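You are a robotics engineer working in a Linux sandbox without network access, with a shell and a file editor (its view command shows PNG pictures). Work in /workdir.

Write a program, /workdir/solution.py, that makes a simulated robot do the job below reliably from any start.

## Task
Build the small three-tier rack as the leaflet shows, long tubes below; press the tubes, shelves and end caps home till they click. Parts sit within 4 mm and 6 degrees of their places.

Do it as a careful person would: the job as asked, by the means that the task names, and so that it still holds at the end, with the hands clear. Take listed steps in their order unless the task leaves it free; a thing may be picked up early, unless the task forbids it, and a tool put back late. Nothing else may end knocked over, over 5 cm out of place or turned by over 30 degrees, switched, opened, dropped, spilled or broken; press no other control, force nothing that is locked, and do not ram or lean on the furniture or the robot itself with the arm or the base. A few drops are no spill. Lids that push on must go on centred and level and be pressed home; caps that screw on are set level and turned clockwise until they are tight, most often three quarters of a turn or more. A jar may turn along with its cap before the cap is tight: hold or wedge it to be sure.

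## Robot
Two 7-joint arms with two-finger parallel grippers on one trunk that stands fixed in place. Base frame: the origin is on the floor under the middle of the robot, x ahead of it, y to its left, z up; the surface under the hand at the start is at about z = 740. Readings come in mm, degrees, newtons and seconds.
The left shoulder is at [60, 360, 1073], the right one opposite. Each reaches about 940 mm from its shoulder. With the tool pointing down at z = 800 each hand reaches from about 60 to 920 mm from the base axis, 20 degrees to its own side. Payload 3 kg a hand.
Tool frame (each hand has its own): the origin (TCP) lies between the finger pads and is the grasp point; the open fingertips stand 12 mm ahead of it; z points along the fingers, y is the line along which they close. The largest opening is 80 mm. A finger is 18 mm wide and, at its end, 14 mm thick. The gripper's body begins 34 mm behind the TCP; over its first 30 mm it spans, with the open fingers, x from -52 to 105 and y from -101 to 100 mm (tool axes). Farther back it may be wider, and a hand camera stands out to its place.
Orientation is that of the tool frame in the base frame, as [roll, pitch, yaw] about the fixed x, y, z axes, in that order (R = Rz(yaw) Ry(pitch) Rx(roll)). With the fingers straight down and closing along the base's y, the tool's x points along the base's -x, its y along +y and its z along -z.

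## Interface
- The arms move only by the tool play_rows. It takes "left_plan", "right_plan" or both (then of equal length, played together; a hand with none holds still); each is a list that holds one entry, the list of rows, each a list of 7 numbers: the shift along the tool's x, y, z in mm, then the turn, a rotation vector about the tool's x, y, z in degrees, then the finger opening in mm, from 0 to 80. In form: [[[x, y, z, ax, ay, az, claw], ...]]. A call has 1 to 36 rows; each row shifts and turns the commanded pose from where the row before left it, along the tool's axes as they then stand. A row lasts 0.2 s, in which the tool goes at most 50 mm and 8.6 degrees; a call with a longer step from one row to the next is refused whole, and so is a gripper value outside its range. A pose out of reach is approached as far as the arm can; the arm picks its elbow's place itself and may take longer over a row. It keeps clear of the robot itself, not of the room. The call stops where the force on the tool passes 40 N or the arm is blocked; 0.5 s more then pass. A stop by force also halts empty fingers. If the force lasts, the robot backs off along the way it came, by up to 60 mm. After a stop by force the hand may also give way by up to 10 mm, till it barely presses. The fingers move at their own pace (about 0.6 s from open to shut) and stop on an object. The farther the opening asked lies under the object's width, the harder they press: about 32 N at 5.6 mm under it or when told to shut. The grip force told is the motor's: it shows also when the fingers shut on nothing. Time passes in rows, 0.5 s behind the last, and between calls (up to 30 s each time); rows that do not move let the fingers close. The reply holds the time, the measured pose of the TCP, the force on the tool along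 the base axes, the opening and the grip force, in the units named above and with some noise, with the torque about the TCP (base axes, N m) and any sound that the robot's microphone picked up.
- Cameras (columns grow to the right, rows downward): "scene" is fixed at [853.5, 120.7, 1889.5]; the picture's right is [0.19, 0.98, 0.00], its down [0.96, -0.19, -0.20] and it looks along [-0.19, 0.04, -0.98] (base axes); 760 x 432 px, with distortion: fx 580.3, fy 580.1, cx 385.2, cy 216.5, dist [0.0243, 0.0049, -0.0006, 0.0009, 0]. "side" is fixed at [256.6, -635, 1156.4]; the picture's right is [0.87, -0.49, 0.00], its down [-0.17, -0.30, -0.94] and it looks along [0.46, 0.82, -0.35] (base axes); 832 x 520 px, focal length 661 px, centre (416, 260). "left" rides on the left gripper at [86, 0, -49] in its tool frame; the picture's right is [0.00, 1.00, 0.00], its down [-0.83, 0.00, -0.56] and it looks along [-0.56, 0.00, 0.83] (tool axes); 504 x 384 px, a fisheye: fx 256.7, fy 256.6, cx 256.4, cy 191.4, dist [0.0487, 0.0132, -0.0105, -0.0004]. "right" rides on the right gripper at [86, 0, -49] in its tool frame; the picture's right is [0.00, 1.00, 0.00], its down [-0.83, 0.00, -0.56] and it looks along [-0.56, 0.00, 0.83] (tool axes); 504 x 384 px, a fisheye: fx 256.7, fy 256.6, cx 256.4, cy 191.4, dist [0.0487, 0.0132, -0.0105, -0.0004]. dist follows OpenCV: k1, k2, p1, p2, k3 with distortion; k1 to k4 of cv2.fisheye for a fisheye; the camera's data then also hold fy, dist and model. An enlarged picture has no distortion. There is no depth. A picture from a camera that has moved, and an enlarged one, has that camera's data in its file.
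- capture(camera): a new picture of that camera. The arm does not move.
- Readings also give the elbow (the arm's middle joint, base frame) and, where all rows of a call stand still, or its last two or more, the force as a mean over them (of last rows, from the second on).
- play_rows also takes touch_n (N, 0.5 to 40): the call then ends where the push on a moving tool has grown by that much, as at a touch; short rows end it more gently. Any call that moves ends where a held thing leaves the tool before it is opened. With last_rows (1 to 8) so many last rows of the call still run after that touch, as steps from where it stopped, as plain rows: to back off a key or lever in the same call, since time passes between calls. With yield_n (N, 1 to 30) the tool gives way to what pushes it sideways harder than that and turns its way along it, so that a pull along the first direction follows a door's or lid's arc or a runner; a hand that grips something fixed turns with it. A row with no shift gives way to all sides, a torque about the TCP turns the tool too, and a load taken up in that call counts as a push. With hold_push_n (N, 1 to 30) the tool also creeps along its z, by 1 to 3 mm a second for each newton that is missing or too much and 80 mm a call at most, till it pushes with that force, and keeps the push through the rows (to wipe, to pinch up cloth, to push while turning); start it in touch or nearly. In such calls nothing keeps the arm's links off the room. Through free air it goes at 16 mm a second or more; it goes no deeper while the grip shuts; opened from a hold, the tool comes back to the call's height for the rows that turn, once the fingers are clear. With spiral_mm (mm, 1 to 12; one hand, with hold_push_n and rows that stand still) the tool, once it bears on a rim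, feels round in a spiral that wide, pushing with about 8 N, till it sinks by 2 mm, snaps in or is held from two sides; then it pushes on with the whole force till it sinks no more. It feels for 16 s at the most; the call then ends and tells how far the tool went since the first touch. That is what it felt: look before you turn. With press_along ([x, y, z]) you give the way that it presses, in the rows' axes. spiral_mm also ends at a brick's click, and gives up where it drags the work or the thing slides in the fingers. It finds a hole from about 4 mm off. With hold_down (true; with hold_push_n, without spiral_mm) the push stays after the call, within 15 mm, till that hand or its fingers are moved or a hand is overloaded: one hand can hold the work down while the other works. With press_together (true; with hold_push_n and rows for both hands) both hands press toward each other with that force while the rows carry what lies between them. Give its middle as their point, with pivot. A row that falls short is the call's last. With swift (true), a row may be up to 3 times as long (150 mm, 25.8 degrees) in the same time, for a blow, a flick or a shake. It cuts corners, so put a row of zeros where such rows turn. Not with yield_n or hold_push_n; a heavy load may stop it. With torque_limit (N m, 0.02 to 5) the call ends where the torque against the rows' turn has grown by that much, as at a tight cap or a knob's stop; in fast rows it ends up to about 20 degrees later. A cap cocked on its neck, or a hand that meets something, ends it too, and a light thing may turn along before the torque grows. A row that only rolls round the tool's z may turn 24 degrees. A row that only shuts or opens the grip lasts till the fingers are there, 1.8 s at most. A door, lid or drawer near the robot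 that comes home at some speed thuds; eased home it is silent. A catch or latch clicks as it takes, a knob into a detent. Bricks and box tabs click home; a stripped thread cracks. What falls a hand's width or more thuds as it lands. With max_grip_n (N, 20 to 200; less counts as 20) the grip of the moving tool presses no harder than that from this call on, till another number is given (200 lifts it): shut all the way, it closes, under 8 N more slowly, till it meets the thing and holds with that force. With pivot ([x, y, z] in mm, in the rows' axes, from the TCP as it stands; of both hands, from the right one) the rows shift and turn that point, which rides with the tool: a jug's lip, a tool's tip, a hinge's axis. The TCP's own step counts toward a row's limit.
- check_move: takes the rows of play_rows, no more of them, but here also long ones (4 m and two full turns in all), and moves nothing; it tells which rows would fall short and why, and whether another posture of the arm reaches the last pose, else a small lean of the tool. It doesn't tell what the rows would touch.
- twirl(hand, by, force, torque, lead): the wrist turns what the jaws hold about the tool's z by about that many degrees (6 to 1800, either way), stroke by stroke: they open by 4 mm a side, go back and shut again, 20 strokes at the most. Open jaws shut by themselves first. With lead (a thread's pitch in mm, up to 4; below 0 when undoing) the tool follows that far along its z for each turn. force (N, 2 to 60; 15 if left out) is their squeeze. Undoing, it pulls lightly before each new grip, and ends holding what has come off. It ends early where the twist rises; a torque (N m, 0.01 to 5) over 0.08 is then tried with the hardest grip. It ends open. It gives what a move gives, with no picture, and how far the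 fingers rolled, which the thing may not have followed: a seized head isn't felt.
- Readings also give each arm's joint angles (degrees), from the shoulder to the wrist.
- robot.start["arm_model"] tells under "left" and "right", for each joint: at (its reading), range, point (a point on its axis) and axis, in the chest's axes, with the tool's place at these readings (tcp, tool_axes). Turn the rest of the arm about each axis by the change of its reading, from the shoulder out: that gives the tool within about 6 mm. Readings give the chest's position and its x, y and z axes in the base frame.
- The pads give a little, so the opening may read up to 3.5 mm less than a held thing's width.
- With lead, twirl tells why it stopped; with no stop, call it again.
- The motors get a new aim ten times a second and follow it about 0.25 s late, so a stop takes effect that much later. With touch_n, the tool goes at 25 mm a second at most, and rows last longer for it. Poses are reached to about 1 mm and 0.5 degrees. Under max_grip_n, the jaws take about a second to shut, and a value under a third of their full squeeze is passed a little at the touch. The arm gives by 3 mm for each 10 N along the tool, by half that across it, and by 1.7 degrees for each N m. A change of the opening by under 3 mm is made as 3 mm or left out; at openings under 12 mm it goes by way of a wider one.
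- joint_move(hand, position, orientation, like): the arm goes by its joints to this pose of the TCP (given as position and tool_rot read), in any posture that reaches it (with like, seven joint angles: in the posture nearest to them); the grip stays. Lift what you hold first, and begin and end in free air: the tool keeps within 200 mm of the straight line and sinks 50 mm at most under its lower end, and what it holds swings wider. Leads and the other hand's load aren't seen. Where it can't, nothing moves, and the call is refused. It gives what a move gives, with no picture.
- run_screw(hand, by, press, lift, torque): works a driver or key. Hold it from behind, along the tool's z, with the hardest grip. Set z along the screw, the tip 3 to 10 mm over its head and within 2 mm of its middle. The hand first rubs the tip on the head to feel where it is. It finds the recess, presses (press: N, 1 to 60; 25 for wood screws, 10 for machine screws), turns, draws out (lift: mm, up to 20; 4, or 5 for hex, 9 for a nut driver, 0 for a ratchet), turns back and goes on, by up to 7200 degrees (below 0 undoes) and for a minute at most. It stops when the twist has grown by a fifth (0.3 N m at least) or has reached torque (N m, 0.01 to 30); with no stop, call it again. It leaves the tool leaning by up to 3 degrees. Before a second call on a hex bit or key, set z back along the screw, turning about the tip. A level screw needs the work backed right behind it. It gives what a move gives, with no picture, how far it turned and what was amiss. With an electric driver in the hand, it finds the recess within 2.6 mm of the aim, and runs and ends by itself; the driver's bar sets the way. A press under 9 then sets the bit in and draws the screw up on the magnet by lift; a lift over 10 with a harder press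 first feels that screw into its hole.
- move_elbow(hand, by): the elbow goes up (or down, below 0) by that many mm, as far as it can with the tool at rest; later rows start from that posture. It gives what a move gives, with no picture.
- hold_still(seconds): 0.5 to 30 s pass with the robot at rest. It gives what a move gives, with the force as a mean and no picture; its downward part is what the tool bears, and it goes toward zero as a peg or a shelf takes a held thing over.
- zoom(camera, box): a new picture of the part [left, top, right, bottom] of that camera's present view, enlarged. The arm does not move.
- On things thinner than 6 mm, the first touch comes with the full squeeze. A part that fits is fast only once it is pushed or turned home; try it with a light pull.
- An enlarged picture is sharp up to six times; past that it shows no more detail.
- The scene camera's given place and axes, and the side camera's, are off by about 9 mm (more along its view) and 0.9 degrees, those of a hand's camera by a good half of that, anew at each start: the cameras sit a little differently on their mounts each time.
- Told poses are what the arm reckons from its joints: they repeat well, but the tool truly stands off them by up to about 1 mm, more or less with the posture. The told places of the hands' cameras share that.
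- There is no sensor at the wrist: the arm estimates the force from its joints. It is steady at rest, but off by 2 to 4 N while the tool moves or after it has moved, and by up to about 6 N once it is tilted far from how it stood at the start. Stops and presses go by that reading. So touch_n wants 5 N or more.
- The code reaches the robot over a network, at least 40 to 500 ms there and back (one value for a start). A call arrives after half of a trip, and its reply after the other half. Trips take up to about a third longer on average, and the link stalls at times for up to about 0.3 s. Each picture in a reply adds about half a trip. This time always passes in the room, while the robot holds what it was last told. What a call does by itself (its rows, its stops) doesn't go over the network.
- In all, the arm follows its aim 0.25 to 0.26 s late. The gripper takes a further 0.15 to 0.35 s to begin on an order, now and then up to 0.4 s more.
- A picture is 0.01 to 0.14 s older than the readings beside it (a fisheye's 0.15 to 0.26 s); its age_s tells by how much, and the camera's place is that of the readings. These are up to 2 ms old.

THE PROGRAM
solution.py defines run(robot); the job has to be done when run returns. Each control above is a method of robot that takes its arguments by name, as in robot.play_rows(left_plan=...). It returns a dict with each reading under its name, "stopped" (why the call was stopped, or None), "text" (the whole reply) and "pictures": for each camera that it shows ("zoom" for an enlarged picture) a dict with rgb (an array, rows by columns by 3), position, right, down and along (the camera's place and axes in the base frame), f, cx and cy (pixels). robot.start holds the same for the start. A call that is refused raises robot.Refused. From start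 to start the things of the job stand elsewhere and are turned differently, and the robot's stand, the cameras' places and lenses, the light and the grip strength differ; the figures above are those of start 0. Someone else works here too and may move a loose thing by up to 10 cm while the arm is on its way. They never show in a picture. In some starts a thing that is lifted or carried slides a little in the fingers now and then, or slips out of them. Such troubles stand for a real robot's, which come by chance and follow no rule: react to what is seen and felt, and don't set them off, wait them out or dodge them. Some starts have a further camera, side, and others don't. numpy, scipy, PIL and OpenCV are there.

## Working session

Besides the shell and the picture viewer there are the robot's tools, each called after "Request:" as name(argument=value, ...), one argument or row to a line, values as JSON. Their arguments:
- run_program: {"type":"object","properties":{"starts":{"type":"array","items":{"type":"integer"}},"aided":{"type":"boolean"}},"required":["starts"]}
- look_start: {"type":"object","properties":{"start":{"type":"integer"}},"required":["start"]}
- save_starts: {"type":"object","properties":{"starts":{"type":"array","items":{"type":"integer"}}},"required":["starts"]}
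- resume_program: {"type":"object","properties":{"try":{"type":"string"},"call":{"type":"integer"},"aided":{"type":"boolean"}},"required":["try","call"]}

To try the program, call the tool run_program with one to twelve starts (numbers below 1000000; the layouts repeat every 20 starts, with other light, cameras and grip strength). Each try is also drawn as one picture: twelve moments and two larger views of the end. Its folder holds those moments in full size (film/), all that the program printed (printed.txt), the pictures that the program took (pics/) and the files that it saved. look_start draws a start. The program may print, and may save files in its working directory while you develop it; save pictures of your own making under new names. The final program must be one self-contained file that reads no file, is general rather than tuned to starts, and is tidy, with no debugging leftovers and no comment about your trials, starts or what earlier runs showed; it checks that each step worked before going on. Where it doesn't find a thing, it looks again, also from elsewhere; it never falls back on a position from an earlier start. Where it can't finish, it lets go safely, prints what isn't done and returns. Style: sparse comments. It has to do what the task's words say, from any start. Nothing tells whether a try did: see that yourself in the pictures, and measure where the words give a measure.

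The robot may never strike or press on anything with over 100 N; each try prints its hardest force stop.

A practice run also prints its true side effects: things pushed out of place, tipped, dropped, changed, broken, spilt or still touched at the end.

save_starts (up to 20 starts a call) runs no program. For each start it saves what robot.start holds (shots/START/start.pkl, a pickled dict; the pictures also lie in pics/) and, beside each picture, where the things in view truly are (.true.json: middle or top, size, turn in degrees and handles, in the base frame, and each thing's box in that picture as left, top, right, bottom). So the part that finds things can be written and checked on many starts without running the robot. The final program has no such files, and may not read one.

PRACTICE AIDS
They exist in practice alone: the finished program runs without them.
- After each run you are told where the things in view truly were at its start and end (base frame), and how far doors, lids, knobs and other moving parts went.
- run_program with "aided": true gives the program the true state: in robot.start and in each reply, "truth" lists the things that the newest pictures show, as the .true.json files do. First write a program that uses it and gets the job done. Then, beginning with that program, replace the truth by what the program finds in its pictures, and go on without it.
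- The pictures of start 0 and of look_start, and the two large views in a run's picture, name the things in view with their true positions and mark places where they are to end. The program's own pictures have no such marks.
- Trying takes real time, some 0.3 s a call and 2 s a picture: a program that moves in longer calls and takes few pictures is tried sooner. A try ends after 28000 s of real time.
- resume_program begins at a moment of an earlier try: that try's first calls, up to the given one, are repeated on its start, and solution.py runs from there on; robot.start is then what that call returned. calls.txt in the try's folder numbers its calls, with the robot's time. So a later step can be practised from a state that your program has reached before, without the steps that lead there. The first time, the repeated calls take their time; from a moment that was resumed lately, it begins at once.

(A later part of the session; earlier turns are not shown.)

View /workdir/runs/039_start128/film.png

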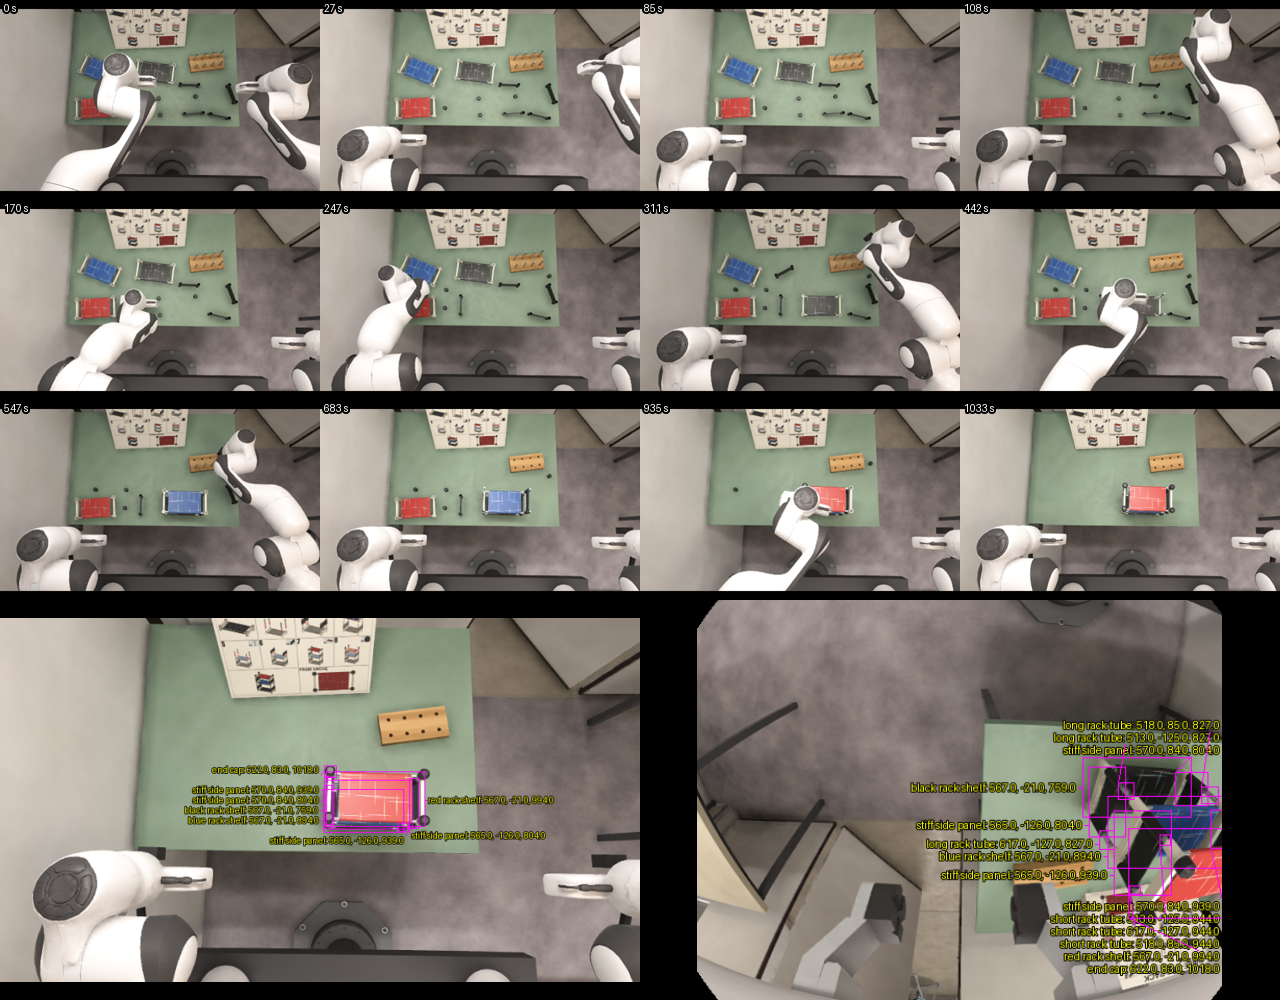

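View /workdir/runs/039_start130/film.png

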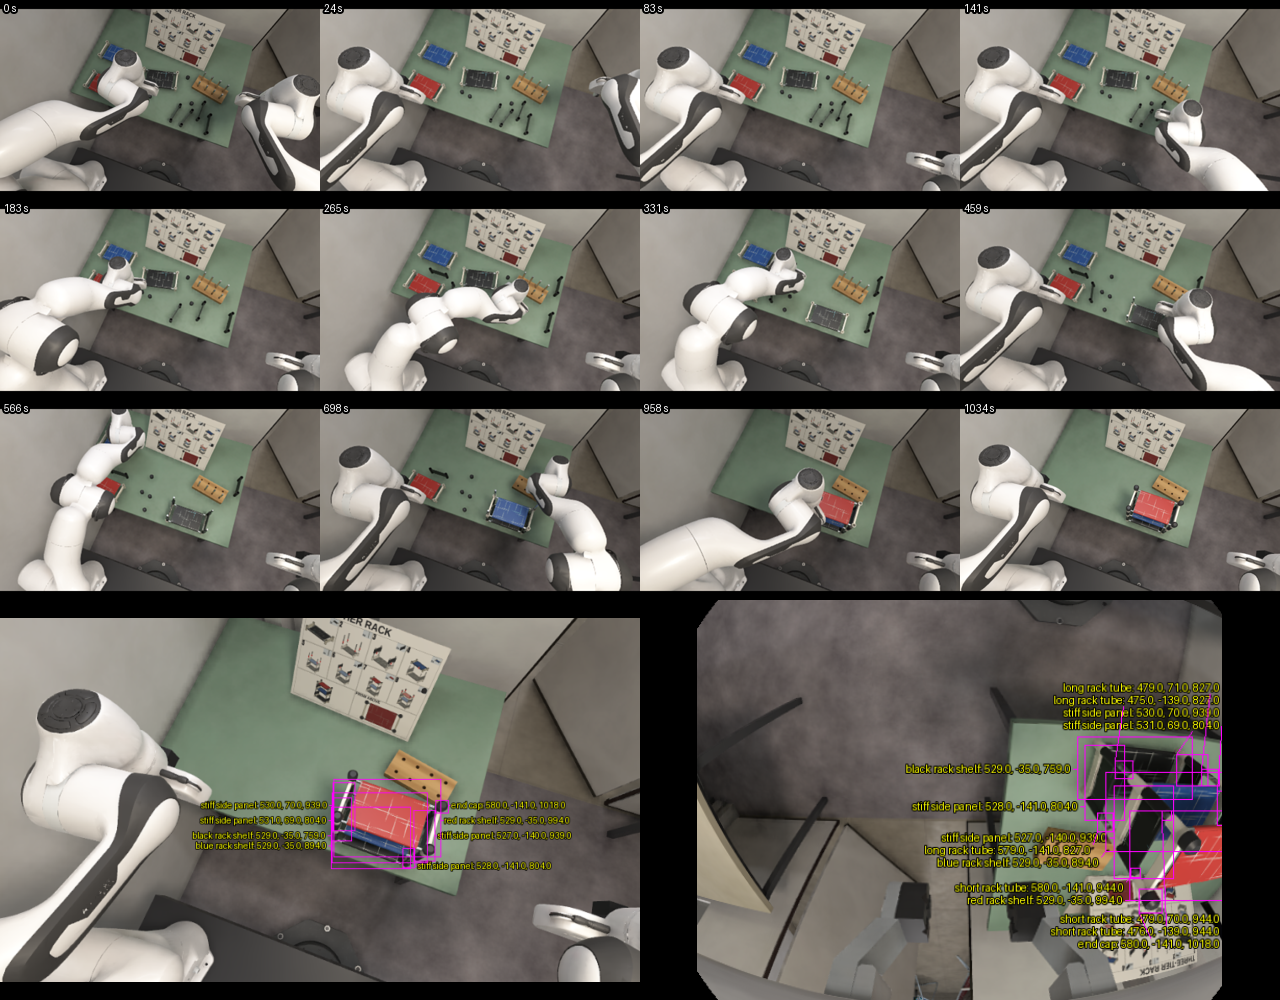

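```bash
cd /workdir; sed -n 735,1140p solution.py
```

```text
def pitch(vector, outward):
    return np.degrees(np.arctan2((vector * outward).sum(-1), -vector[..., 2]))


class Arm:
    def __init__(self, robot, side):
        self.robot, self.side, self.sign = robot, side, 1 if side == "left" else -1
        self.reading = robot.start
        self.shoulder = np.add(robot.start["chest position"], robot.start["arm_model"][side]["point"][1])
        self.lens = robot.start["pictures"][side]
        self.mount = inv(self.pose) @ camera_pose(self.lens)
        self.error = np.zeros(6)
        self.opening = min(self.read("grip_width"), 80)
        self.home = down((390, 390 * self.sign, 1130))
        self.load = self.taken = self.let_go = self.grip = self.pushing_at = None
        self.parked = self.clicked = self.knocked = False

    def read(self, name):
        return self.reading[f"{self.side}_{name}"]

    @property
    def pose(self):
        return frame(self.read("position"), Rotation.from_euler("xyz", self.read("tool_rot"), degrees=True).as_matrix())

    def heading(self, position):
        offset = position[..., :2] - self.shoulder[:2]
        return np.degrees(np.arctan2(offset[..., 1], offset[..., 0]))

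    def roll(self, poses):
        """About the angle of the last joint."""
        return wrap(self.sign * (yaw_of(poses) - self.heading(poses[..., :3, 3])) + 45) - 45

    def posture(self, poses):
        """Wrist, elbow and a measure of awkwardness (infinite out of reach) for tool poses, with the elbow up."""
        axis = poses[:, :3, 2]
        flange = poses[:, :3, 3] - HAND_LENGTH * axis
        outward = unit((flange - self.shoulder) * [1, 1, 0])
        wrist = flange - WRIST_OFFSET * unit(outward - (outward * axis).sum(1)[:, None] * axis)
        span = norm(wrist - self.shoulder, axis=1)
        along = (wrist - self.shoulder) / span[:, None]
        foot = (UPPER_ARM ** 2 - FOREARM ** 2 + span ** 2) / (2 * span)
        rise = np.sqrt(np.maximum(UPPER_ARM ** 2 - foot ** 2, 0))
        elbow = self.shoulder + foot[:, None] * along + rise[:, None] * unit(UP - along[:, 2:] * along)
        bend = pitch(wrist - elbow, outward) - 12 - pitch(axis, outward)
        sideways = np.degrees(np.arcsin(abs((axis * np.cross(UP, outward)).sum(1))))
        skew = sideways / np.maximum(abs(bend), 8)
        roll = self.roll(poses)
        cost = 4 * ramp(span, 660, 705) ** 2 + 2 * ramp(span, 300, 250) + 3 * skew + (roll / 110) ** 2 + sideways / 20
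        reached = (span < 705) & (span > 250) & (bend > -25) & (skew < 0.9) & (roll > -185) & (roll < 98)
        return wrist, elbow, np.where(reached, cost, np.inf)

    def balls(self, poses):
        """Centres of the FOREARM_BALLS. The forearm bulges out on the inner side of the wrist."""
        wrist, elbow, _ = self.posture(poses)
        inner = self.sign * unit(np.cross(wrist - self.shoulder, UP))
        return np.stack([wrist + along * unit(elbow - wrist) + aside * inner for along, aside, _ in FOREARM_BALLS], 1)

    def line(self, start, goal, step=40.0):
        turn = (self.sign * (self.roll(goal) - self.roll(start))
                + self.heading(goal[:3, 3]) - self.heading(start[:3, 3]))
        rest = rotvec(start[:3, :3].T @ rot([0, 0, -turn]) @ goal[:3, :3])
        shift = goal[:3, 3] - start[:3, 3]
        count = int(max(1, np.ceil(norm(shift) / step), np.ceil((abs(turn) + norm(rest)) / 8.2)))
        return [frame(start[:3, 3] + t * shift, rot([0, 0, t * turn]) @ start[:3, :3] @ rot(t * rest))
                for t in np.arange(1, count + 1) / count]

    def play(self, poses, **options):
        """Plays the poses. Returns whether a touch ended the move; any other stop is trouble."""
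        self.parked = False
        for first in range(0, len(poses), 36):
            batch = poses[first:first + 36]
            start = poses[first - 1] if first else self.pose if self.pushing_at is None else self.pushing_at
            rows = [[*map(float, untwist(inv(a) @ b)), float(self.opening)] for a, b in zip([start] + batch, batch)]
            self.reading = self.robot.play_rows(**{self.side + "_plan": [rows]}, **options)
            self.pushing_at = batch[-1] if "touch_n" in options and not self.reading["stopped"] else None
            self.clicked |= "snap" in str(self.reading.get("heard", ""))
            self.check_load()
            if self.reading["stopped"]:
                if "touch_n" in options:
                    return True
                raise Trouble(f"the {self.side} arm was stopped: {self.reading['stopped']}")
        if norm(self.pose[:3, 3] - poses[-1][:3, 3]) > 12 and "touch_n" not in options:
            raise Trouble(f"the {self.side} arm fell short")
        return False

    def check_load(self):
        if self.load and not self.holds():
            self.unload()
            raise Slipped(f"the {self.let_go.kind.name} left the fingers")

    def unload(self):
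        self.let_go, self.load = Part(self.load.kind, self.pose @ self.load.T), None

    def straighten(self):
        """Straight moves let the elbow wander sideways; this brings it back with the tool at rest."""
        joints, pose = self.read("joint angles"), self.pose
        if abs(joints[2]) > 16:
            like = [-self.sign * self.heading(pose[:3, 3]), joints[1], 0, joints[3], 0, joints[5], self.roll(pose)]
            try:
                self.reading = self.robot.joint_move(hand=self.side, position=self.read("position"),
                                                     orientation=self.read("tool_rot"), like=[*map(float, like)])
            except self.robot.Refused:
                return
            self.check_load()

    def follow(self, waypoints, step=40.0, rest=0, **options):
        poses = [self.pose]
        for goal in waypoints:
            poses += self.line(poses[-1], goal, step)
        return self.play(poses[1:] + poses[-1:] * rest, **options)

    def lift(self, height, step=30.0):
        self.follow([raised(self.pose, height)], step)

    def lower(self, start, goal, step=4.0, touch=7.0):
        """Feels its way from start down to goal. Returns by how much it stays above the goal."""
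        self.follow([start, goal], step, touch_n=touch)
        return self.pose[2, 3] - goal[2, 3]

    def set_opening(self, opening):
        self.opening = opening
        self.play([self.pose])

    def release(self):
        self.unload()
        self.set_opening(self.grip.opening)

    def holds(self):
        low, high = self.grip.widths
        return low < self.read("grip_width") < high

    def look(self, points=None):
        """A wide picture, or an enlarged one that takes in the points."""
        if points is None:
            picture = self.robot.capture(camera=self.side)["pictures"][self.side]
        else:
            uv = project(self.lens, self.pose @ self.mount, points)
            size = np.array(self.lens["rgb"].shape[1::-1])
            half = np.clip(np.ptp(uv, axis=0) / 2 + 10, 75, size / 2)
            middle = np.clip((uv.min(0) + uv.max(0)) / 2, half, size - half)
            low, high = np.clip([middle - half, middle + half], 0, size)
            picture = self.robot.zoom(camera=self.side, box=[float(v) for v in (*low, *high)])["pictures"]["zoom"]
        return View(picture, self.pose, self.read("grip_width"), self.error)


# ---------------------------------------------------------------- what stands where

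@dataclass(eq=False)
class Grip:
    spot: tuple
    yaws: tuple
    opening: float
    widths: tuple
    hover: float
    tips: float = 2.5


GRIPS = {PANEL: Grip((0, 0, 46), (90,), 30, (1.2, 4.5), 70), CAP: Grip((0, 0, 15), (90,), 42, (20, 25), 55),
         **{kind: Grip((105, 0, 24), (-90, 90), 13, (5.5, 9.5), 65) for kind in SHELVES},
         **{kind: Grip((0, 0, kind.height - 21), (90,), 30, (7, 11), 51) for kind in TUBES}}
BY_SLEEVE = Grip((0, 52, 44), (60, 90, 120, 240, 270, 300), 34, (15, 19.5), 70)
TOPPLED = {PANEL: Grip((0, 52, 26), (), 68, (47, 54), 75), CAP: Grip((0, 0, 9), (), 42, (20, 25), 55),
           **{kind: replace(GRIPS[kind], spot=(0, 0, 16), tips=1.5) for kind in TUBES}}
YAWS_AND_TILTS_TO_PASS_ON = {PANEL: [(-90, 0), (-90, 10), (-90, 20), (90, -10), (90, -20), (90, -35)],
                             CAP: [(0, -15), (0, -25)], **{kind: [(0, 0), (0, 15), (0, -15)] for kind in TUBES}}
MEETING_PLACE = (520, 0, 1190)


def alike(kind, T):
    """The poses in which a part of that kind looks the same."""
    step = 360 if lean_of(T) > 1 else 10 if kind in ROUND else 180
    return np.array([T @ flat(0, 0, 0, turn) for turn in range(0, 360, step)])


def grasp_at(spot, grip, yaw, tilt):
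    """The tool at a spot over the floor z = 0, raised if the fingertips would come too low."""
    overhang = 12 * np.cos(np.radians(tilt)) + 9 * abs(np.sin(np.radians(tilt)))
    return down((*spot[:2], max(spot[2], grip.tips + overhang)), yaw, tilt)


def grasps(part, grip, tilt=0):
    poses = alike(part.kind, part.T) if part.kind in GRIPS else part.T[None]
    return np.concatenate([poses @ grasp_at(grip.spot, grip, yaw, tilt) for yaw in grip.yaws])


def meeting(giver, load):
    """Where the hands meet in a V to pass on a part that was taken toppled: the giver's, the taker's and its pose."""
    kind, middle = load.kind, raised(HERE, load.kind.height / 2)
    leaning = frame(MEETING_PLACE, rot([(78 if kind is CAP else 45) * giver.sign, 0, 0])) @ inv(middle)
    pose = leaning @ flat(0, 0, 0, 90)
    flips = [HERE] + [middle @ frame(R=rot([180, 0, 0])) @ inv(middle)] * (kind is not CAP)
    giving = min((pose @ turn @ flip @ inv(load.T) for turn in alike(kind, HERE) for flip in flips),
                 key=lambda tool: tool[0 if kind is PANEL else 2, 0] + tool[2, 2])
    if kind is PANEL:
        away = np.sign(MEETING_PLACE[0] - giving[0, 3])
        return giving, leaning @ down((15 * away, 0, 45), 0, -20 * away), pose
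    return giving, leaning @ down(GRIPS[kind].spot), pose


@dataclass
class Rack:
    """The topmost shelf of the rack, with the parts on it in that shelf's frame."""
    deck: Part
    fittings: tuple = ()

    def solids(self, *kinds):
        return models(part for part in self.fittings if part.kind in kinds)

    @property
    def model(self):
        return self.deck.kind.model + self.solids(LONG, SHORT)

    @property
    def clutter(self):
        return placed(self.solids(PANEL, CAP), self.deck.T)

    @property
    def surface(self):
        boxes = [Box((-114, -61, TABLE - self.deck.T[2, 3]), (114, 61, CLOTH_HEIGHT))]
        boxes += [Box((x - 7, y - 7, CLOTH_HEIGHT), (x + 7, y + 7, SOCKET_HEIGHT)) for x, y in SOCKETS]
        return apply(self.deck.T, np.vstack([box.surface() for box in boxes] + [part.surface for part in self.fittings]))

    def block(self, top):
        """A box round the rack up to that height, as a model."""
        return [(Box((-114, -61, TABLE), (114, 61, top)), raised(self.deck.T, -self.deck.T[2, 3]))]

    @property
    def post_top(self):
        return max(part.T[2, 3] + part.kind.height for part in self.fittings)

    def seats(self, kind):
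        """Where parts of that kind are still missing, in the deck's frame."""
        if kind in TUBES:
            seats = [flat(x, y, SOCKET_HEIGHT - SOCKET_DEPTH) for x, y in SOCKETS]
        elif kind is PANEL:
            seats = [flat(x, 0, SOCKET_HEIGHT) for x in (-105, 105)]
        elif kind is CAP:
            seats = [flat(x, y, SOCKET_HEIGHT - CAP_DEPTH) for x, y in SOCKETS]
        else:
            seats = [flat(0, 0, self.post_top - SOCKET_DEPTH)]
        return [seat for seat in seats if not any(norm(seat[:3, 3] - part.T[:3, 3]) < 1 for part in self.fittings)]

    def entry(self, kind):
        """How far over its seat a part first meets the rack."""
        return self.post_top - SOCKET_HEIGHT if kind is PANEL else CAP_DEPTH if kind is CAP else SOCKET_DEPTH

    def shortfall(self, kind):
        """How far over its seat a panel is let go, as the hand can't go down between long tubes."""
        return max(0, self.entry(kind) - GRIPS[PANEL].spot[2] - 35) if kind is PANEL else 0

    def goal(self, kind, seat):
        return raised(self.deck.T @ seat, self.shortfall(kind))

    def plus(self, kind, seat):
        if kind in SHELVES:
            return Rack(Part(kind, self.deck.T @ seat))
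        return Rack(self.deck, (*self.fittings, Part(kind, seat)))

    def moved_to(self, T):
        return Rack(Part(self.deck.kind, flat(*T[:2, 3], self.deck.T[2, 3], yaw_of(T))), self.fittings)

    def as_load(self):
        """The whole rack as one part, and its grips: the top of a tube, or else an end bar of the top shelf."""
        rise, posts = self.deck.T[2, 3] - TABLE, [part for part in self.fittings if part.kind in TUBES]
        grips = [replace(GRIPS[part.kind], spot=(*part.xy, rise + self.post_top - 8), yaws=(-90, 90), hover=60)
                 for part in posts] or [replace(GRIPS[BLACK], spot=(x, 0, rise + CLOTH_HEIGHT)) for x in (-105, 105)]
        size = (*BLACK.size[:2], self.surface[:, 2].max() - TABLE)
        return Part(Kind("rack", placed(self.model, raised(HERE, rise)), size), raised(self.deck.T, -rise)), grips


def distance_map(free):
    """Distance to the nearest cell that isn't free; negative inside such cells."""
    inside, outside = (cv2.distanceTransform(mask.astype(np.uint8), cv2.DIST_L2, 5) for mask in (free, ~free))
    return CELL * np.clip(inside - outside, -500, 500)


class Room:
    """The table top, and what may stand up beside it (a wall) and on its far side (the leaflet, leaning back)."""

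    def __init__(self, top, swept):
        self.top = top
        self.edge_distance = distance_map(top)
        spanned = GRID[0, top.any(0), 1]
        self.sides = min(spanned.min(), swept[0]), max(spanned.max(), swept[1])
        behind = np.cumsum(top[::-1], axis=0)[::-1] == 0
        self.far_distance = distance_map(~(behind & top.any(0)))
        self.known_spots = {}

    def clearance(self, points):
        y = points[..., 1]
        leant = points[..., :2] - 0.3 * (points[..., 2:] - TABLE) * [1, 0]
        return np.minimum(np.minimum(y - self.sides[0], self.sides[1] - y), self.far_distance[cells(leant)])

    def spots(self, kind, *groups):
        """Level poses all over the table, with their distances from its edge, its far side and each group of parts."""
        if kind not in self.known_spots:
            poses = np.array([flat(x, y, TABLE, turn) for x, y in GRID[::6, ::6][self.edge_distance[::6, ::6] > 25]
                              for turn in ((0,) if kind is CAP else range(0, 180, 15)) if 340 < x < 840])
            foot = kind.surface[kind.surface[:, 2] == 0]
            covered = np.vstack([np.int32(np.ravel_multi_index(cells(apply_each(some, foot)), GRID.shape[:2]))
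                                 for some in np.array_split(poses, 12)])
            inside = self.edge_distance.take(covered).min(1) > 20
            self.known_spots[kind] = poses[inside], covered[inside]
        poses, covered = self.known_spots[kind]
        fields = [self.edge_distance, self.far_distance] + [distance_map(~footprint(group, 0)) for group in groups]
        return poses, [field.take(covered).min(1) for field in fields]


@dataclass
class World:
    room: Room
    parts: list
    rack: Rack = None

    def of(self, *kinds):
        """The upright parts of those kinds."""
        return [part for part in self.parts if part.kind in kinds and not part.lean]

    def beside(self, part):
        """The solids that may hide the part."""
        solids = models(other for other in self.parts if other is not part and norm(other.xy - part.xy) < 220)
        return solids + (self.rack.block(self.rack.deck.T[2, 3]) + self.rack.deck.model if self.rack else [])

    def without(self, *parts):
        return World(self.room, [part for part in self.parts if part not in parts], self.rack)

    def with_rack(self, rack):
        return World(self.room, self.parts, rack)

    def with_part(self, part):
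        """The world once that part is set down; the black shelf then is the rack."""
        if part.kind is BLACK:
            return self.with_rack(Rack(part))
        return World(self.room, self.parts + [part], self.rack)

    def clearances(self, arm, poses, opening, load=None):
        """For each tool pose the gap (up to 30) to the things on the table, and the gap to the room."""
        things = np.vstack([thing.surface for thing in self.parts + [self.rack] if thing] + [[0, 0, 0]])
        solids = [(box, HERE) for box in HAND_BOXES + finger_boxes(opening)]
        solids += [(load.kind.box, load.T)] if load else []
        corners = np.vstack([apply(pose, box.corners()) for box, pose in solids])
        reached, balls = apply_each(poses, corners), arm.balls(poses)
        near = things[((things > reached.min((0, 1)) - 30) & (things < reached.max((0, 1)) + 30)).all(1)]
        local = apply_each(inv(poses), near)
        close = ((local > corners.min(0) - 30) & (local < corners.max(0) + 30)).all(2)
        gaps = np.full(close.shape, 30.0)
        gaps[close] = np.min([box.distance(apply(inv(pose), local[close])) for box, pose in solids], axis=0)
        forearm = (KDTree(things).query(balls)[0] - FOREARM_BALLS[:, 2]).min(1)
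        table = np.minimum(reached[:, :8 * len(HAND_BOXES), 2].min(1), (balls[..., 2] - FOREARM_BALLS[:, 2]).min(1)) - TABLE
        walls = np.minimum(self.room.clearance(reached).min(1), self.room.clearance(balls[:, 0]) - 60)
        return np.min([gaps.min(1, initial=30), forearm, table], axis=0), walls

    def costs(self, arm, poses, opening, hover=0.0, margin=0.0):
        """How poor each pose is for reach and room; infinite where it can't be taken."""
        poses = np.array(poses)
        cost = np.maximum(arm.posture(poses)[2], arm.posture(flat(0, 0, hover) @ poses)[2])
        apart = norm(poses[:, :2, 3] - arm.home[:2, 3] * [1, -1], axis=1)
        cost += np.where(apart < 230, np.inf, 2 * ramp(apart, 330, 230) + ramp(arm.sign * poses[:, 1, 3], 0, -240))
        able = np.isfinite(cost)
        if able.any():
            gaps, walls = self.clearances(arm, poses[able], opening)
            walls -= margin
            cost[able] += np.where((gaps < 2) | (walls < -10), np.inf,
                                   6 * ramp(gaps, 16, 2) ** 2 + 8 * ramp(walls, 45, -10) ** 2)
        return cost

    def take_cost(self, arm, part):
        grip = GRIPS[part.kind]
        return self.costs(arm, grasps(part, grip), grip.opening, grip.hover).min()

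    def best_goal(self, arm, load, goal, grip):
        """The cost of bringing a load (in the tool's frame) to the goal, and the best of the poses that look alike."""
        goals = alike(load.kind, goal)
        cost = self.costs(arm, goals @ inv(load.T), grip.opening, hover=50)
        return cost.min(), goals[cost.argmin()]

    def route(self, arm, goal):
        """Waypoints that go up and across, clear of everything, and end over the goal."""
        start = arm.pose
        hub = np.array([540, 170 * arm.sign, max(start[2, 3], goal[2, 3])])
        ways = [[goal], [frame(goal[:3, 3], start[:3, :3]), goal], [frame(start[:3, 3], goal[:3, :3]), goal],
                [frame(hub, start[:3, :3]), frame(hub, goal[:3, :3]), goal]]
        best_cost, best = np.inf, None
        for detour, way in enumerate(ways):
            if detour >= best_cost:
                break
            poses = [start]
            for T in way:
                poses += arm.line(poses[-1], T)
            poses = self.over_things(arm, np.array(poses))
            walls = self.clearances(arm, poses, arm.read("grip_width"), arm.load)[1]
            tighter = max(0, min(walls[0], walls[-1], 40) - walls.min())
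            cost = detour + tighter / 3 + 30 * np.isinf(arm.posture(poses)[2][1:]).sum()
            if cost < best_cost:
                best_cost, best = cost, list(poses)
        if best_cost > 100:
            raise Trouble(f"no way for the {arm.side} arm")
        return best

    def over_things(self, arm, poses):
        """Raises a path until the hand and its load pass over everything, in one arch."""
        lowest = arm.load.surface if arm.load else [[0, 0, 12]]
        hanging = poses[0, 2, 3] - apply(poses[0], lowest)[:, 2].min()
        poses[:, 2, 3] = np.maximum(poses[:, 2, 3], TABLE + 62 + hanging)
```

```bash
cd /workdir; cp solution.py dev/final_039.py; sed -n 1140,1420p solution.py; sed -n 380,456p solution.py
```

```text
        poses[:, 2, 3] = np.maximum(poses[:, 2, 3], TABLE + 62 + hanging)
        low = np.arange(len(poses))
        for _ in range(30):
            low = low[self.clearances(arm, poses[low], max(arm.opening, arm.read("grip_width")), arm.load)[0] < 24]
            if not len(low):
                break
            poses[low, 2, 3] += 14
        z = np.pad(poses[:, 2, 3], 1, "edge")
        z = np.max([z[:-2], z[1:-1], z[2:]], axis=0)
        poses[:, 2, 3] = np.minimum(np.maximum.accumulate(z), np.maximum.accumulate(z[::-1])[::-1])
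        return poses


# ---------------------------------------------------------------- planning

TILTS = (0, 8, -8, 15, -15, 20, -20, 25, -25, 30, -35, -45)


@dataclass
class Move:
    """A part is brought to `goal`: onto a seat of the rack, or else onto the table. A taker may take it over."""
    cost: float = np.inf
    arm: Arm = None
    part: Part = None
    grip: Grip = None
    grasp: np.ndarray = None
    goal: np.ndarray = None
    seat: np.ndarray = None
    taker: Arm = None

    def __bool__(self):
        return bool(np.isfinite(self.cost))

    def __lt__(self, other):
        return self.cost < other.cost


class Slot:
    """A seat for a panel or cap, in the world as it will be when its turn comes."""

    def __init__(self, arms, world, kind, seat, due):
        self.arms, self.world, self.kind, self.seat, self.due = arms, world, kind, seat, due
        load = Part(kind, inv(grasps(Part(kind, HERE), GRIPS[kind])[0]))
        costs = [world.best_goal(arm, load, world.rack.goal(kind, seat), GRIPS[kind])[0] for arm in arms]
        self.extras = np.minimum(costs, 50) - min(*costs, 50)

    def strain(self, part, T):
        """How much harder than need be it is to fill this seat with the part if that stands at T."""
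        if T[2, 3] > TABLE + 5:
            return 50
        others = self.world.without(part)
        return min(50, *(others.take_cost(arm, Part(self.kind, T)) + extra for arm, extra in zip(self.arms, self.extras)))


def spread_out(poses, cost, count, apart):
    """Indices of the cheapest poses, leaving out those much like an earlier one."""
    cost = cost.copy()
    while count and np.isfinite(cost.min(initial=np.inf)):
        k, count = cost.argmin(), count - 1
        yield k
        near = norm(poses[:, :2, 3] - poses[k, :2, 3], axis=1) < apart
        cost[near] += np.where(abs(wrap(yaw_of(poses[near]) - yaw_of(poses[k]), 180)) < 25, np.inf, 0.7)


class Planner:
    def __init__(self, arms):
        self.arms = arms

    def move(self, world, part, goal, seat=None, arms=None, grips=None):
        """The best hand and grasp for bringing the part to the goal."""
        kind, others, best = part.kind, world.without(part), Move()
        grips = grips or [GRIPS[kind]] + [BY_SLEEVE] * (kind is PANEL and seat is None)
        for grip, tilt, arm in product(grips, TILTS, arms or self.arms):
            extra = abs(tilt) / (10 if kind in TUBES else 4) + 3 * (grip is BY_SLEEVE)
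            if extra >= best.cost:
                continue
            options = grasps(part, grip, tilt)
            costs = others.costs(arm, options, grip.opening, grip.hover) + extra
            for k in np.argsort(costs)[:1 if kind in ROUND else 4]:
                if costs[k] < best.cost:
                    cost, turned = others.best_goal(arm, Part(kind, inv(options[k]) @ part.T), goal, grip)
                    best = min(best, Move(costs[k] + cost, arm, part, grip, options[k], turned,
                                          None if seat is None else seat @ inv(goal) @ turned))
        return best

    def pairing(self, world, todo):
        """Gives each panel and cap the slot that suits it. Returns (part, slot, strain) for each."""
        rack, slots, pairs = world.rack, [], []
        for step, kind in enumerate(todo):
            if kind in (PANEL, CAP) and (step == 0 or todo[step - 1] is not kind):
                later = World(world.room, world.of(BLOCK, *todo[step:]), rack)
                slots += [Slot(self.arms, later, kind, seat, step == 0) for seat in rack.seats(kind)]
            rack = rack.plus(kind, rack.seats(kind)[0])
        for kind in (PANEL, CAP):
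            parts, own = world.of(kind), [slot for slot in slots if slot.kind is kind]
            if parts and own:
                strains = np.array([[slot.strain(part, part.T) for slot in own] for part in parts])
                pairs += [(parts[i], own[j], strains[i, j]) for i, j in zip(*linear_sum_assignment(strains))]
        return pairs

    def free_spots(self, world, part, deck, arm):
        """Level poses for a panel or cap within the arm's reach and off the deck's place, and how poor each is."""
        poses, (edge, far, apart, clear) = world.room.spots(part.kind, world.without(part).parts, [deck])
        reach = norm(poses[:, :2, 3] - arm.shoulder[:2], axis=1)
        cost = (4 * ramp(apart, 75, 25) + 4 * ramp(clear, 190, 70) + 2 * ramp(edge, 50, 20) + 3 * ramp(far, 130, 50)
                + 3 * ramp(reach, 660, 790) + 3 * ramp(reach, 430, 340) + norm(poses[:, :2, 3] - part.xy, axis=1) / 400)
        if part.lean and part.kind is CAP:
            cost += abs(reach - 460) / 70 + 4 * ramp(edge, 110, 30)
        cost[(apart < 25) | (clear < 45) | (reach > 820)] = np.inf
        some = list(spread_out(poses, cost, 30 if part.lean else 20, 30))
        return poses[some], cost[some]

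    def aside(self, world, part, slot, deck, most=np.inf):
        """Moves a panel or cap to a free spot from where its slot is easy to fill."""
        best = Move()
        for arm in self.arms:
            poses, cost = self.free_spots(world, part, deck, arm)
            strains = np.array([slot.strain(part, T) for T in poses])
            for k in [k for k in np.argsort(cost + strains) if strains[k] < most][:3]:
                extra = cost[k] / 2 + min(strains[k], 12)
                if extra < best.cost:
                    move = self.move(world, part, poses[k], arms=[arm])
                    best = min(best, replace(move, cost=move.cost + extra))
        return best

    def pass_on(self, world, part, deck):
        """One hand takes a lying panel or tube, or an upturned cap; the other takes it over the right way up."""
        kind, grip, others, best = part.kind, TOPPLED[part.kind], world.without(part), Move()
        if kind is CAP and part.lean < 180:
            return best
        spot, angles = apply(resting(kind, part.lean), grip.spot), YAWS_AND_TILTS_TO_PASS_ON[kind]
        stands = [part.stand @ flat(0, 0, 0, turn) for turn in range(0, 360, 10 if kind is CAP else 180)]
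        tools = np.array([stand @ grasp_at(spot, grip, yaw, tilt) for stand in stands for yaw, tilt in angles])
        for giver, taker in (self.arms, self.arms[::-1]):
            taking = others.costs(giver, tools, grip.opening, grip.hover) + (1 + tools[:, 2, 2]) * 20
            if taking.min() >= best.cost:
                continue
            grasp = tools[taking.argmin()]
            _, tool, pose = meeting(giver, Part(kind, inv(grasp) @ part.T))
            if kind in TUBES:
                goals = [(world.rack.goal(kind, seat), 0, seat) for seat in world.rack.seats(kind)]
            else:
                goals = [(goal, extra, None) for goal, extra in zip(*self.free_spots(world, part, deck, taker))]
            for goal, extra, seat in goals:
                placing = others.best_goal(taker, Part(kind, inv(tool) @ pose), goal, GRIPS[kind])[0] + extra
                best = min(best, Move(taking.min() + placing, giver, part, grip, grasp, goal, seat, taker))
        return best

    def right_cap(self, world, part, deck):
        """Takes a toppled cap and sets it down with the hand tilted the other way, so that it tips upright.

        If it lies badly for that, it is first taken from any side and laid out in a better place.
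        """
        grip, others, best = TOPPLED[CAP], world.without(part), Move()
        if part.kind is not CAP:
            return best
        turns, rest = np.arange(0, 360, 10), resting(CAP, part.lean)
        stands, spot = alike(CAP, part.stand), apply(rest, grip.spot)
        askew = (turns != 0) & (part.lean < 180)
        for arm in self.arms:
            spots, poorness = self.free_spots(world, part, deck, arm)
            for tilt, (yaw, final_tilt) in product((None, *TILTS), ((180, 20), (0, -45))) if len(spots) else ():
                final = grasp_at(spot, grip, yaw, final_tilt)
                if tilt is None:
                    grasp, lean, extra = final, part.lean - 65, np.where(askew, np.inf, 0)
                else:
                    grasp, lean, extra = grasp_at(spot, grip, yaw, tilt), part.lean, 8 + abs(tilt) / 8 + 8 * askew
                taking = others.costs(arm, stands @ grasp, grip.opening, grip.hover) + extra
                if taking.min() < best.cost:
                    places = np.array([T @ flat(0, 0, 0, arm.heading(T[:3, 3]) - yaw) for T in spots])
                    tools = places @ resting(CAP, lean) @ inv(rest) @ grasp
                    placing = poorness + others.costs(arm, tools, grip.opening, 50)
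                    placing += 0 if tilt is None else others.costs(arm, places @ final, grip.opening, grip.hover)
                    taken = stands[taking.argmin()] @ grasp
                    best = min(best, Move(taking.min() + placing.min(), arm, part, grip, taken,
                                          tools[placing.argmin()] @ inv(taken) @ part.T))
        return best

    def move_base(self, world, site, todo):
        """Clears the site, frees the black shelf if need be, and then brings it there."""
        base, deck = world.of(BLACK)[0], Part(BLACK, site)
        in_the_way = [part for part in world.parts if part.kind in SMALL
                      and BLACK.box.distance(apply(inv(site), part.surface) * [1, 1, 0]).min() < 25]
        if not in_the_way:
            move = self.move(world, base, site)
            if move.cost < 7:
                return move
            in_the_way = [part for part in world.of(PANEL, CAP)
                          if self.move(world.without(part), base, site).cost < move.cost - 3]
            if not in_the_way:
                return move
        for part, slot, _ in self.pairing(world.without(base).with_part(deck), todo):
            move = part in in_the_way and self.aside(world, part, slot, deck)
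            if move:
                return move
        return Move()

    def shift_rack(self, world, todo):
        whole, grips = world.rack.as_load()
        return self.move(world.with_rack(None), whole, self.choose_site(world, todo), grips=grips)

    def next_move(self, world, site, todo):
        for part in world.parts:
            deck = world.rack.deck if world.rack else Part(BLACK, site)
            move = part.lean and (self.pass_on(world, part, deck) or self.right_cap(world, part, deck))
            if move:
                return move
        if not world.rack:
            return self.move_base(world, site, todo)
        kind, rack = todo[0], world.rack
        pairs = self.pairing(world, todo) if kind in (PANEL, CAP) or not rack.fittings else []
        for part, slot, strain in pairs:
            move = strain > 6 and self.aside(world, part, slot, rack.deck, min(strain - 3, 5))
            if move:
                return move
        choices = [[(part, slot.seat) for part, slot, _ in pairs if slot.due]]
        if kind in TUBES and world.of(kind):
            shoulder = min((arm.shoulder for arm in self.arms), key=lambda s: norm(s[:2] - world.of(kind)[0].xy))
            farthest = max(rack.seats(kind), key=lambda seat: norm((rack.deck.T @ seat)[:3, 3] - shoulder))
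            choices.append(product(world.of(kind), [farthest]))
        for choice in choices + [product(world.of(kind), rack.seats(kind))]:
            move = min((self.move(world, part, rack.goal(kind, seat), seat) for part, seat in choice), default=Move())
            if move:
                return move
        return Move()

    def rehearse(self, world, site, todo, limit):
        """The number of parts that would be left over with the rack at that site, and the cost of the whole job."""
        total = 0
        while todo and total < limit:
            move = self.next_move(world, site, todo)
            if not move:
                break
            total += 2 + move.cost + max(move.cost - 6, 0)
            world = world.without(move.part)
            if move.seat is None:
                world = world.with_part(Part(move.part.kind, move.goal).at_rest(TABLE))
            else:
                world, todo = world.with_rack(world.rack.plus(todo[0], move.seat)), todo[1:]
        return len(todo), total

    def choose_site(self, world, todo):
        """A place for the rack that both hands reach well and that needs little clearing."""
        base = world.rack.deck if world.rack else world.of(BLACK)[0]
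        loose = [part for part in world.parts if part.kind in (PANEL, CAP) or part.lean]
        groups = [world.of(BLOCK), world.of(BLUE, RED)] + [[part] for part in loose]
        poses, (edge, far, block, shelves, *gaps) = world.room.spots(BLACK, *groups)
        sockets = apply_each(poses, [(x, y, 0) for x, y in SOCKETS])[..., :2]
        left, right = (norm(sockets - arm.shoulder[:2], axis=2) for arm in self.arms)
        cost = (6 * ramp(right.max(1), 700, 790) ** 2 + 4 * ramp(left.max(1), 700, 800) ** 2
                + 4 * ramp(np.minimum(left, right).min(1), 470, 380) + 5 * ramp(block, 130, 40) ** 2
                + 4 * ramp(shelves, 120, 30) ** 2 + 2 * ramp(edge, 50, 20) + 4 * ramp(far, 170, 90)
                + sum(0.7 * ramp(gap, 90, 60) + 0.5 * (gap < 30) for gap in gaps)
                + norm(poses[:, :2, 3] - base.xy, axis=1) / 300 + abs(wrap(yaw_of(poses) - yaw_of(base.T), 180)) / 150)
        cost[(block < 35) | (shelves < 25) | (right.max(1) > 830) | (left.max(1) > 850)] = np.inf
        if world.rack:
            cost += sum(np.where(gap < 30, np.inf, 3 * ramp(gap, 130, 30)) for gap in gaps)
        best, site = (np.inf, 400), None
        for tried, k in enumerate(spread_out(poses, cost, 16, 40)):
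            if best[0] == 0 and tried >= (3 if best[1] < 130 else 6):
                break
            there = world.with_rack(world.rack and world.rack.moved_to(poses[k]))
            outcome = self.rehearse(there, poses[k], todo, 400 if best[0] else best[1])
            if outcome < best:
                best, site = outcome, poses[k]
        if site is None:
            raise Trouble("no place for the rack")
        return site


# ---------------------------------------------------------------- the job

LOOKOUTS = [(480, 370, -12), (660, 370, 0), (640, 90, 0), (470, 90, -12)]
LOOKOUT_HEIGHT, LOOKOUT_SHIFTS = 1100, (0, 45, -35)
STEPS = [LONG] * 4 + [PANEL] * 2 + [BLUE] + [SHORT] * 4 + [PANEL] * 2 + [RED] + [CAP] * 4
NUDGES = [(0, 0), (0, 0), (2.5, 0), (-2.5, 0), (0, 2), (0, -2)]


def around(T, low, high):
    return apply(T, Box(low, high).corners())


def steps(span, step):
    return step * np.arange(-(span // step), span // step + 1)


def search(view, model, poses, shifts, step, count=1, **outline):
    """The few distinct shifted poses whose outlines lie best on the picture's edges, blurred to suit the step."""
    T = poses[len(poses) // 2]
    points, tangents = view.outline(model, T, **outline)
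    if len(points) < 8:
        return [T]
    some = slice(None, None, len(points) // 200 + 1)
    points, tangents = points[some], tangents[some]
    image = cv2.GaussianBlur(view.image, (0, 0), max(0.4 * step * view.scale(apply(T, points)).mean(), 0.3))
    slopes = np.dstack([cv2.Sobel(image, -1, 1, 0), cv2.Sobel(image, -1, 0, 1)]) / 8
    scores = np.zeros((len(shifts), len(poses)))
    for k, pose in enumerate(poses):
        normal = view.normals(apply(pose, points), tangents @ pose[:3, :3].T)[1].astype(np.float32)
        uv = view.project(apply(pose, points + shifts[:, None]))
        both = sample(slopes, uv)
        slope = norm(both[..., :3] * normal[:, :1] + both[..., 3:] * normal[:, 1:], axis=2) * view.inside(uv)
        scores[:, k] = (slope / (slope + 5)).mean(1)
    best = []
    for _ in range(count):
        shift, k = np.unravel_index(scores.argmax(), scores.shape)
        best.append(poses[k] @ frame(shifts[shift]))
        scores[norm(shifts - shifts[shift], axis=1) < 3.1 * step] = 0
    return best


def slide(view, model, T, span, step, turns=(0,), count=1, **outline):
    shifts = np.array(list(product(steps(span, step), steps(span, step), [0])))
    return search(view, model, [T @ flat(0, 0, 0, turn) for turn in turns], shifts, step, count, **outline)


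def fit(views, model, prior, sigma, reaches=(6, 4, 3, 2, 2), start=None, **outline):
    """Refines a pose against picture edges. Returns it with the share of the outline that was matched."""
    x = np.zeros(6) if start is None else untwist(inv(prior) @ start)
    stiffness = np.array(sigma, float) ** -2
    for reach in reaches:
        T, matches, scales = prior @ twist(x), [], []
        for view in views:
            points, tangents = view.outline(model, T, **outline)
            if len(points) >= 8:
                edges = view.edges_near(T, points, tangents, reach, dark=outline.get("silhouette"))
                matches.append((view.picture, view.camera, points, *edges))
                scales.append(view.scale(apply(T, points)))
        if not matches:
            return T, 0.0
        weights = np.concatenate([match[-1] for match in matches])

        def misses(x):
            T = prior @ twist(x)
            return np.concatenate([((project(picture, camera, apply(T, points)) - uv) * normal).sum(1)
                                   for picture, camera, points, uv, normal, _ in matches])

        miss = misses(x)
        J = np.array([(misses(x + 1e-3 * e) - miss) / 1e-3 for e in np.eye(6)]).T
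        for _ in range(3):
            w = weights / (1 + (miss / max(reach / 4, 0.4)) ** 2) / 4
            x = x - np.linalg.solve(J.T @ (J * w[:, None]) + np.diag(stiffness), J.T @ (w * miss) + stiffness * x)
            miss = misses(x)
    return prior @ twist(x), float((weights * (abs(miss) < np.maximum(0.8, 0.3 * np.concatenate(scales)))).mean())


def likeliest(fits):
    return max(fits, key=lambda found: found[1], default=(None, 0))


def level(T):
    return flat(*T[:3, 3], yaw_of(T))


def locate(views, model, T, span, turn=0.0, count=1, **outline):
    """Finds an upright thing near T."""
    step = max(span / 6, 1.0)
    sigma = (3, 3, 0.3, 0.02, 0.02, 2 if turn else 0.01)
```

```bash
cd /workdir; cat runs/039_start128/printed.txt; head -c 1500 runs/039_start128/calls.txt; echo; grep -c . runs/039_start128/calls.txt; for s in 128 129 130 131 132 133; do echo $s $(grep -c snap runs/039_start$s/calls.txt); done
```

```text
Trouble: the end cap isn't where it was
Trouble: the end cap won't go onto its seat
The rack is built.
1 2.1 s play_rows
2 4.5 s play_rows
3 6.5 s play_rows
4 6.7 s capture
5 9.2 s play_rows
6 11.3 s play_rows
7 11.5 s capture
8 13.8 s play_rows
9 15.1 s play_rows
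10 15.3 s capture
11 17.1 s play_rows
12 18.4 s play_rows
13 18.6 s capture
14 21.1 s play_rows
15 22.4 s play_rows
16 23.6 s play_rows
17 23.8 s capture
18 25.6 s play_rows
19 26.9 s play_rows
20 27.0 s capture
21 29.4 s play_rows
22 30.7 s play_rows
23 30.9 s capture
24 32.7 s play_rows
25 34.0 s play_rows
26 34.2 s capture
27 56.2 s play_rows
28 59.5 s play_rows
29 60.8 s play_rows
30 60.9 s zoom
31 65.7 s play_rows
32 67.0 s play_rows
33 67.2 s zoom
34 71.7 s play_rows
35 72.9 s play_rows
36 73.1 s zoom
37 77.5 s play_rows
38 79.3 s joint_move
39 80.5 s play_rows
40 80.7 s zoom
41 85.1 s play_rows
42 88.7 s play_rows
43 90.0 s play_rows
44 90.2 s zoom
45 94.7 s play_rows
46 95.9 s play_rows
47 96.1 s zoom
48 100.5 s play_rows
49 101.7 s play_rows
50 101.9 s zoom
51 106.2 s play_rows
52 107.7 s joint_move
53 109.0 s play_rows
54 109.1 s zoom
55 142.8 s play_rows
56 147.5 s play_rows
57 148.8 s play_rows
58 149.0 s zoom
59 150.5 s play_rows
60 152.6 s play_rows
61 154.0 s play_rows
62 155.2 s play_rows
63 160.7 s play_rows
64 162.4 s joint_move
65 163.8 s play_rows
66 164.0 s zoom
67 165.8 s play_rows
68 168.6 s play_rows
69 169.9 s play_rows
70 171.2 s play_rows
71 175.9 s play_rows
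72 177.2 s play_rows
73 177.4 s zoom
74 178.7 s play_rows
75 180.5 s play_rows
76 182.0 s play_rows
77 183.3 s play_rows
78 186.4 s p
509
128 0
129 0
130 0
131 0
132 0
133 0
```

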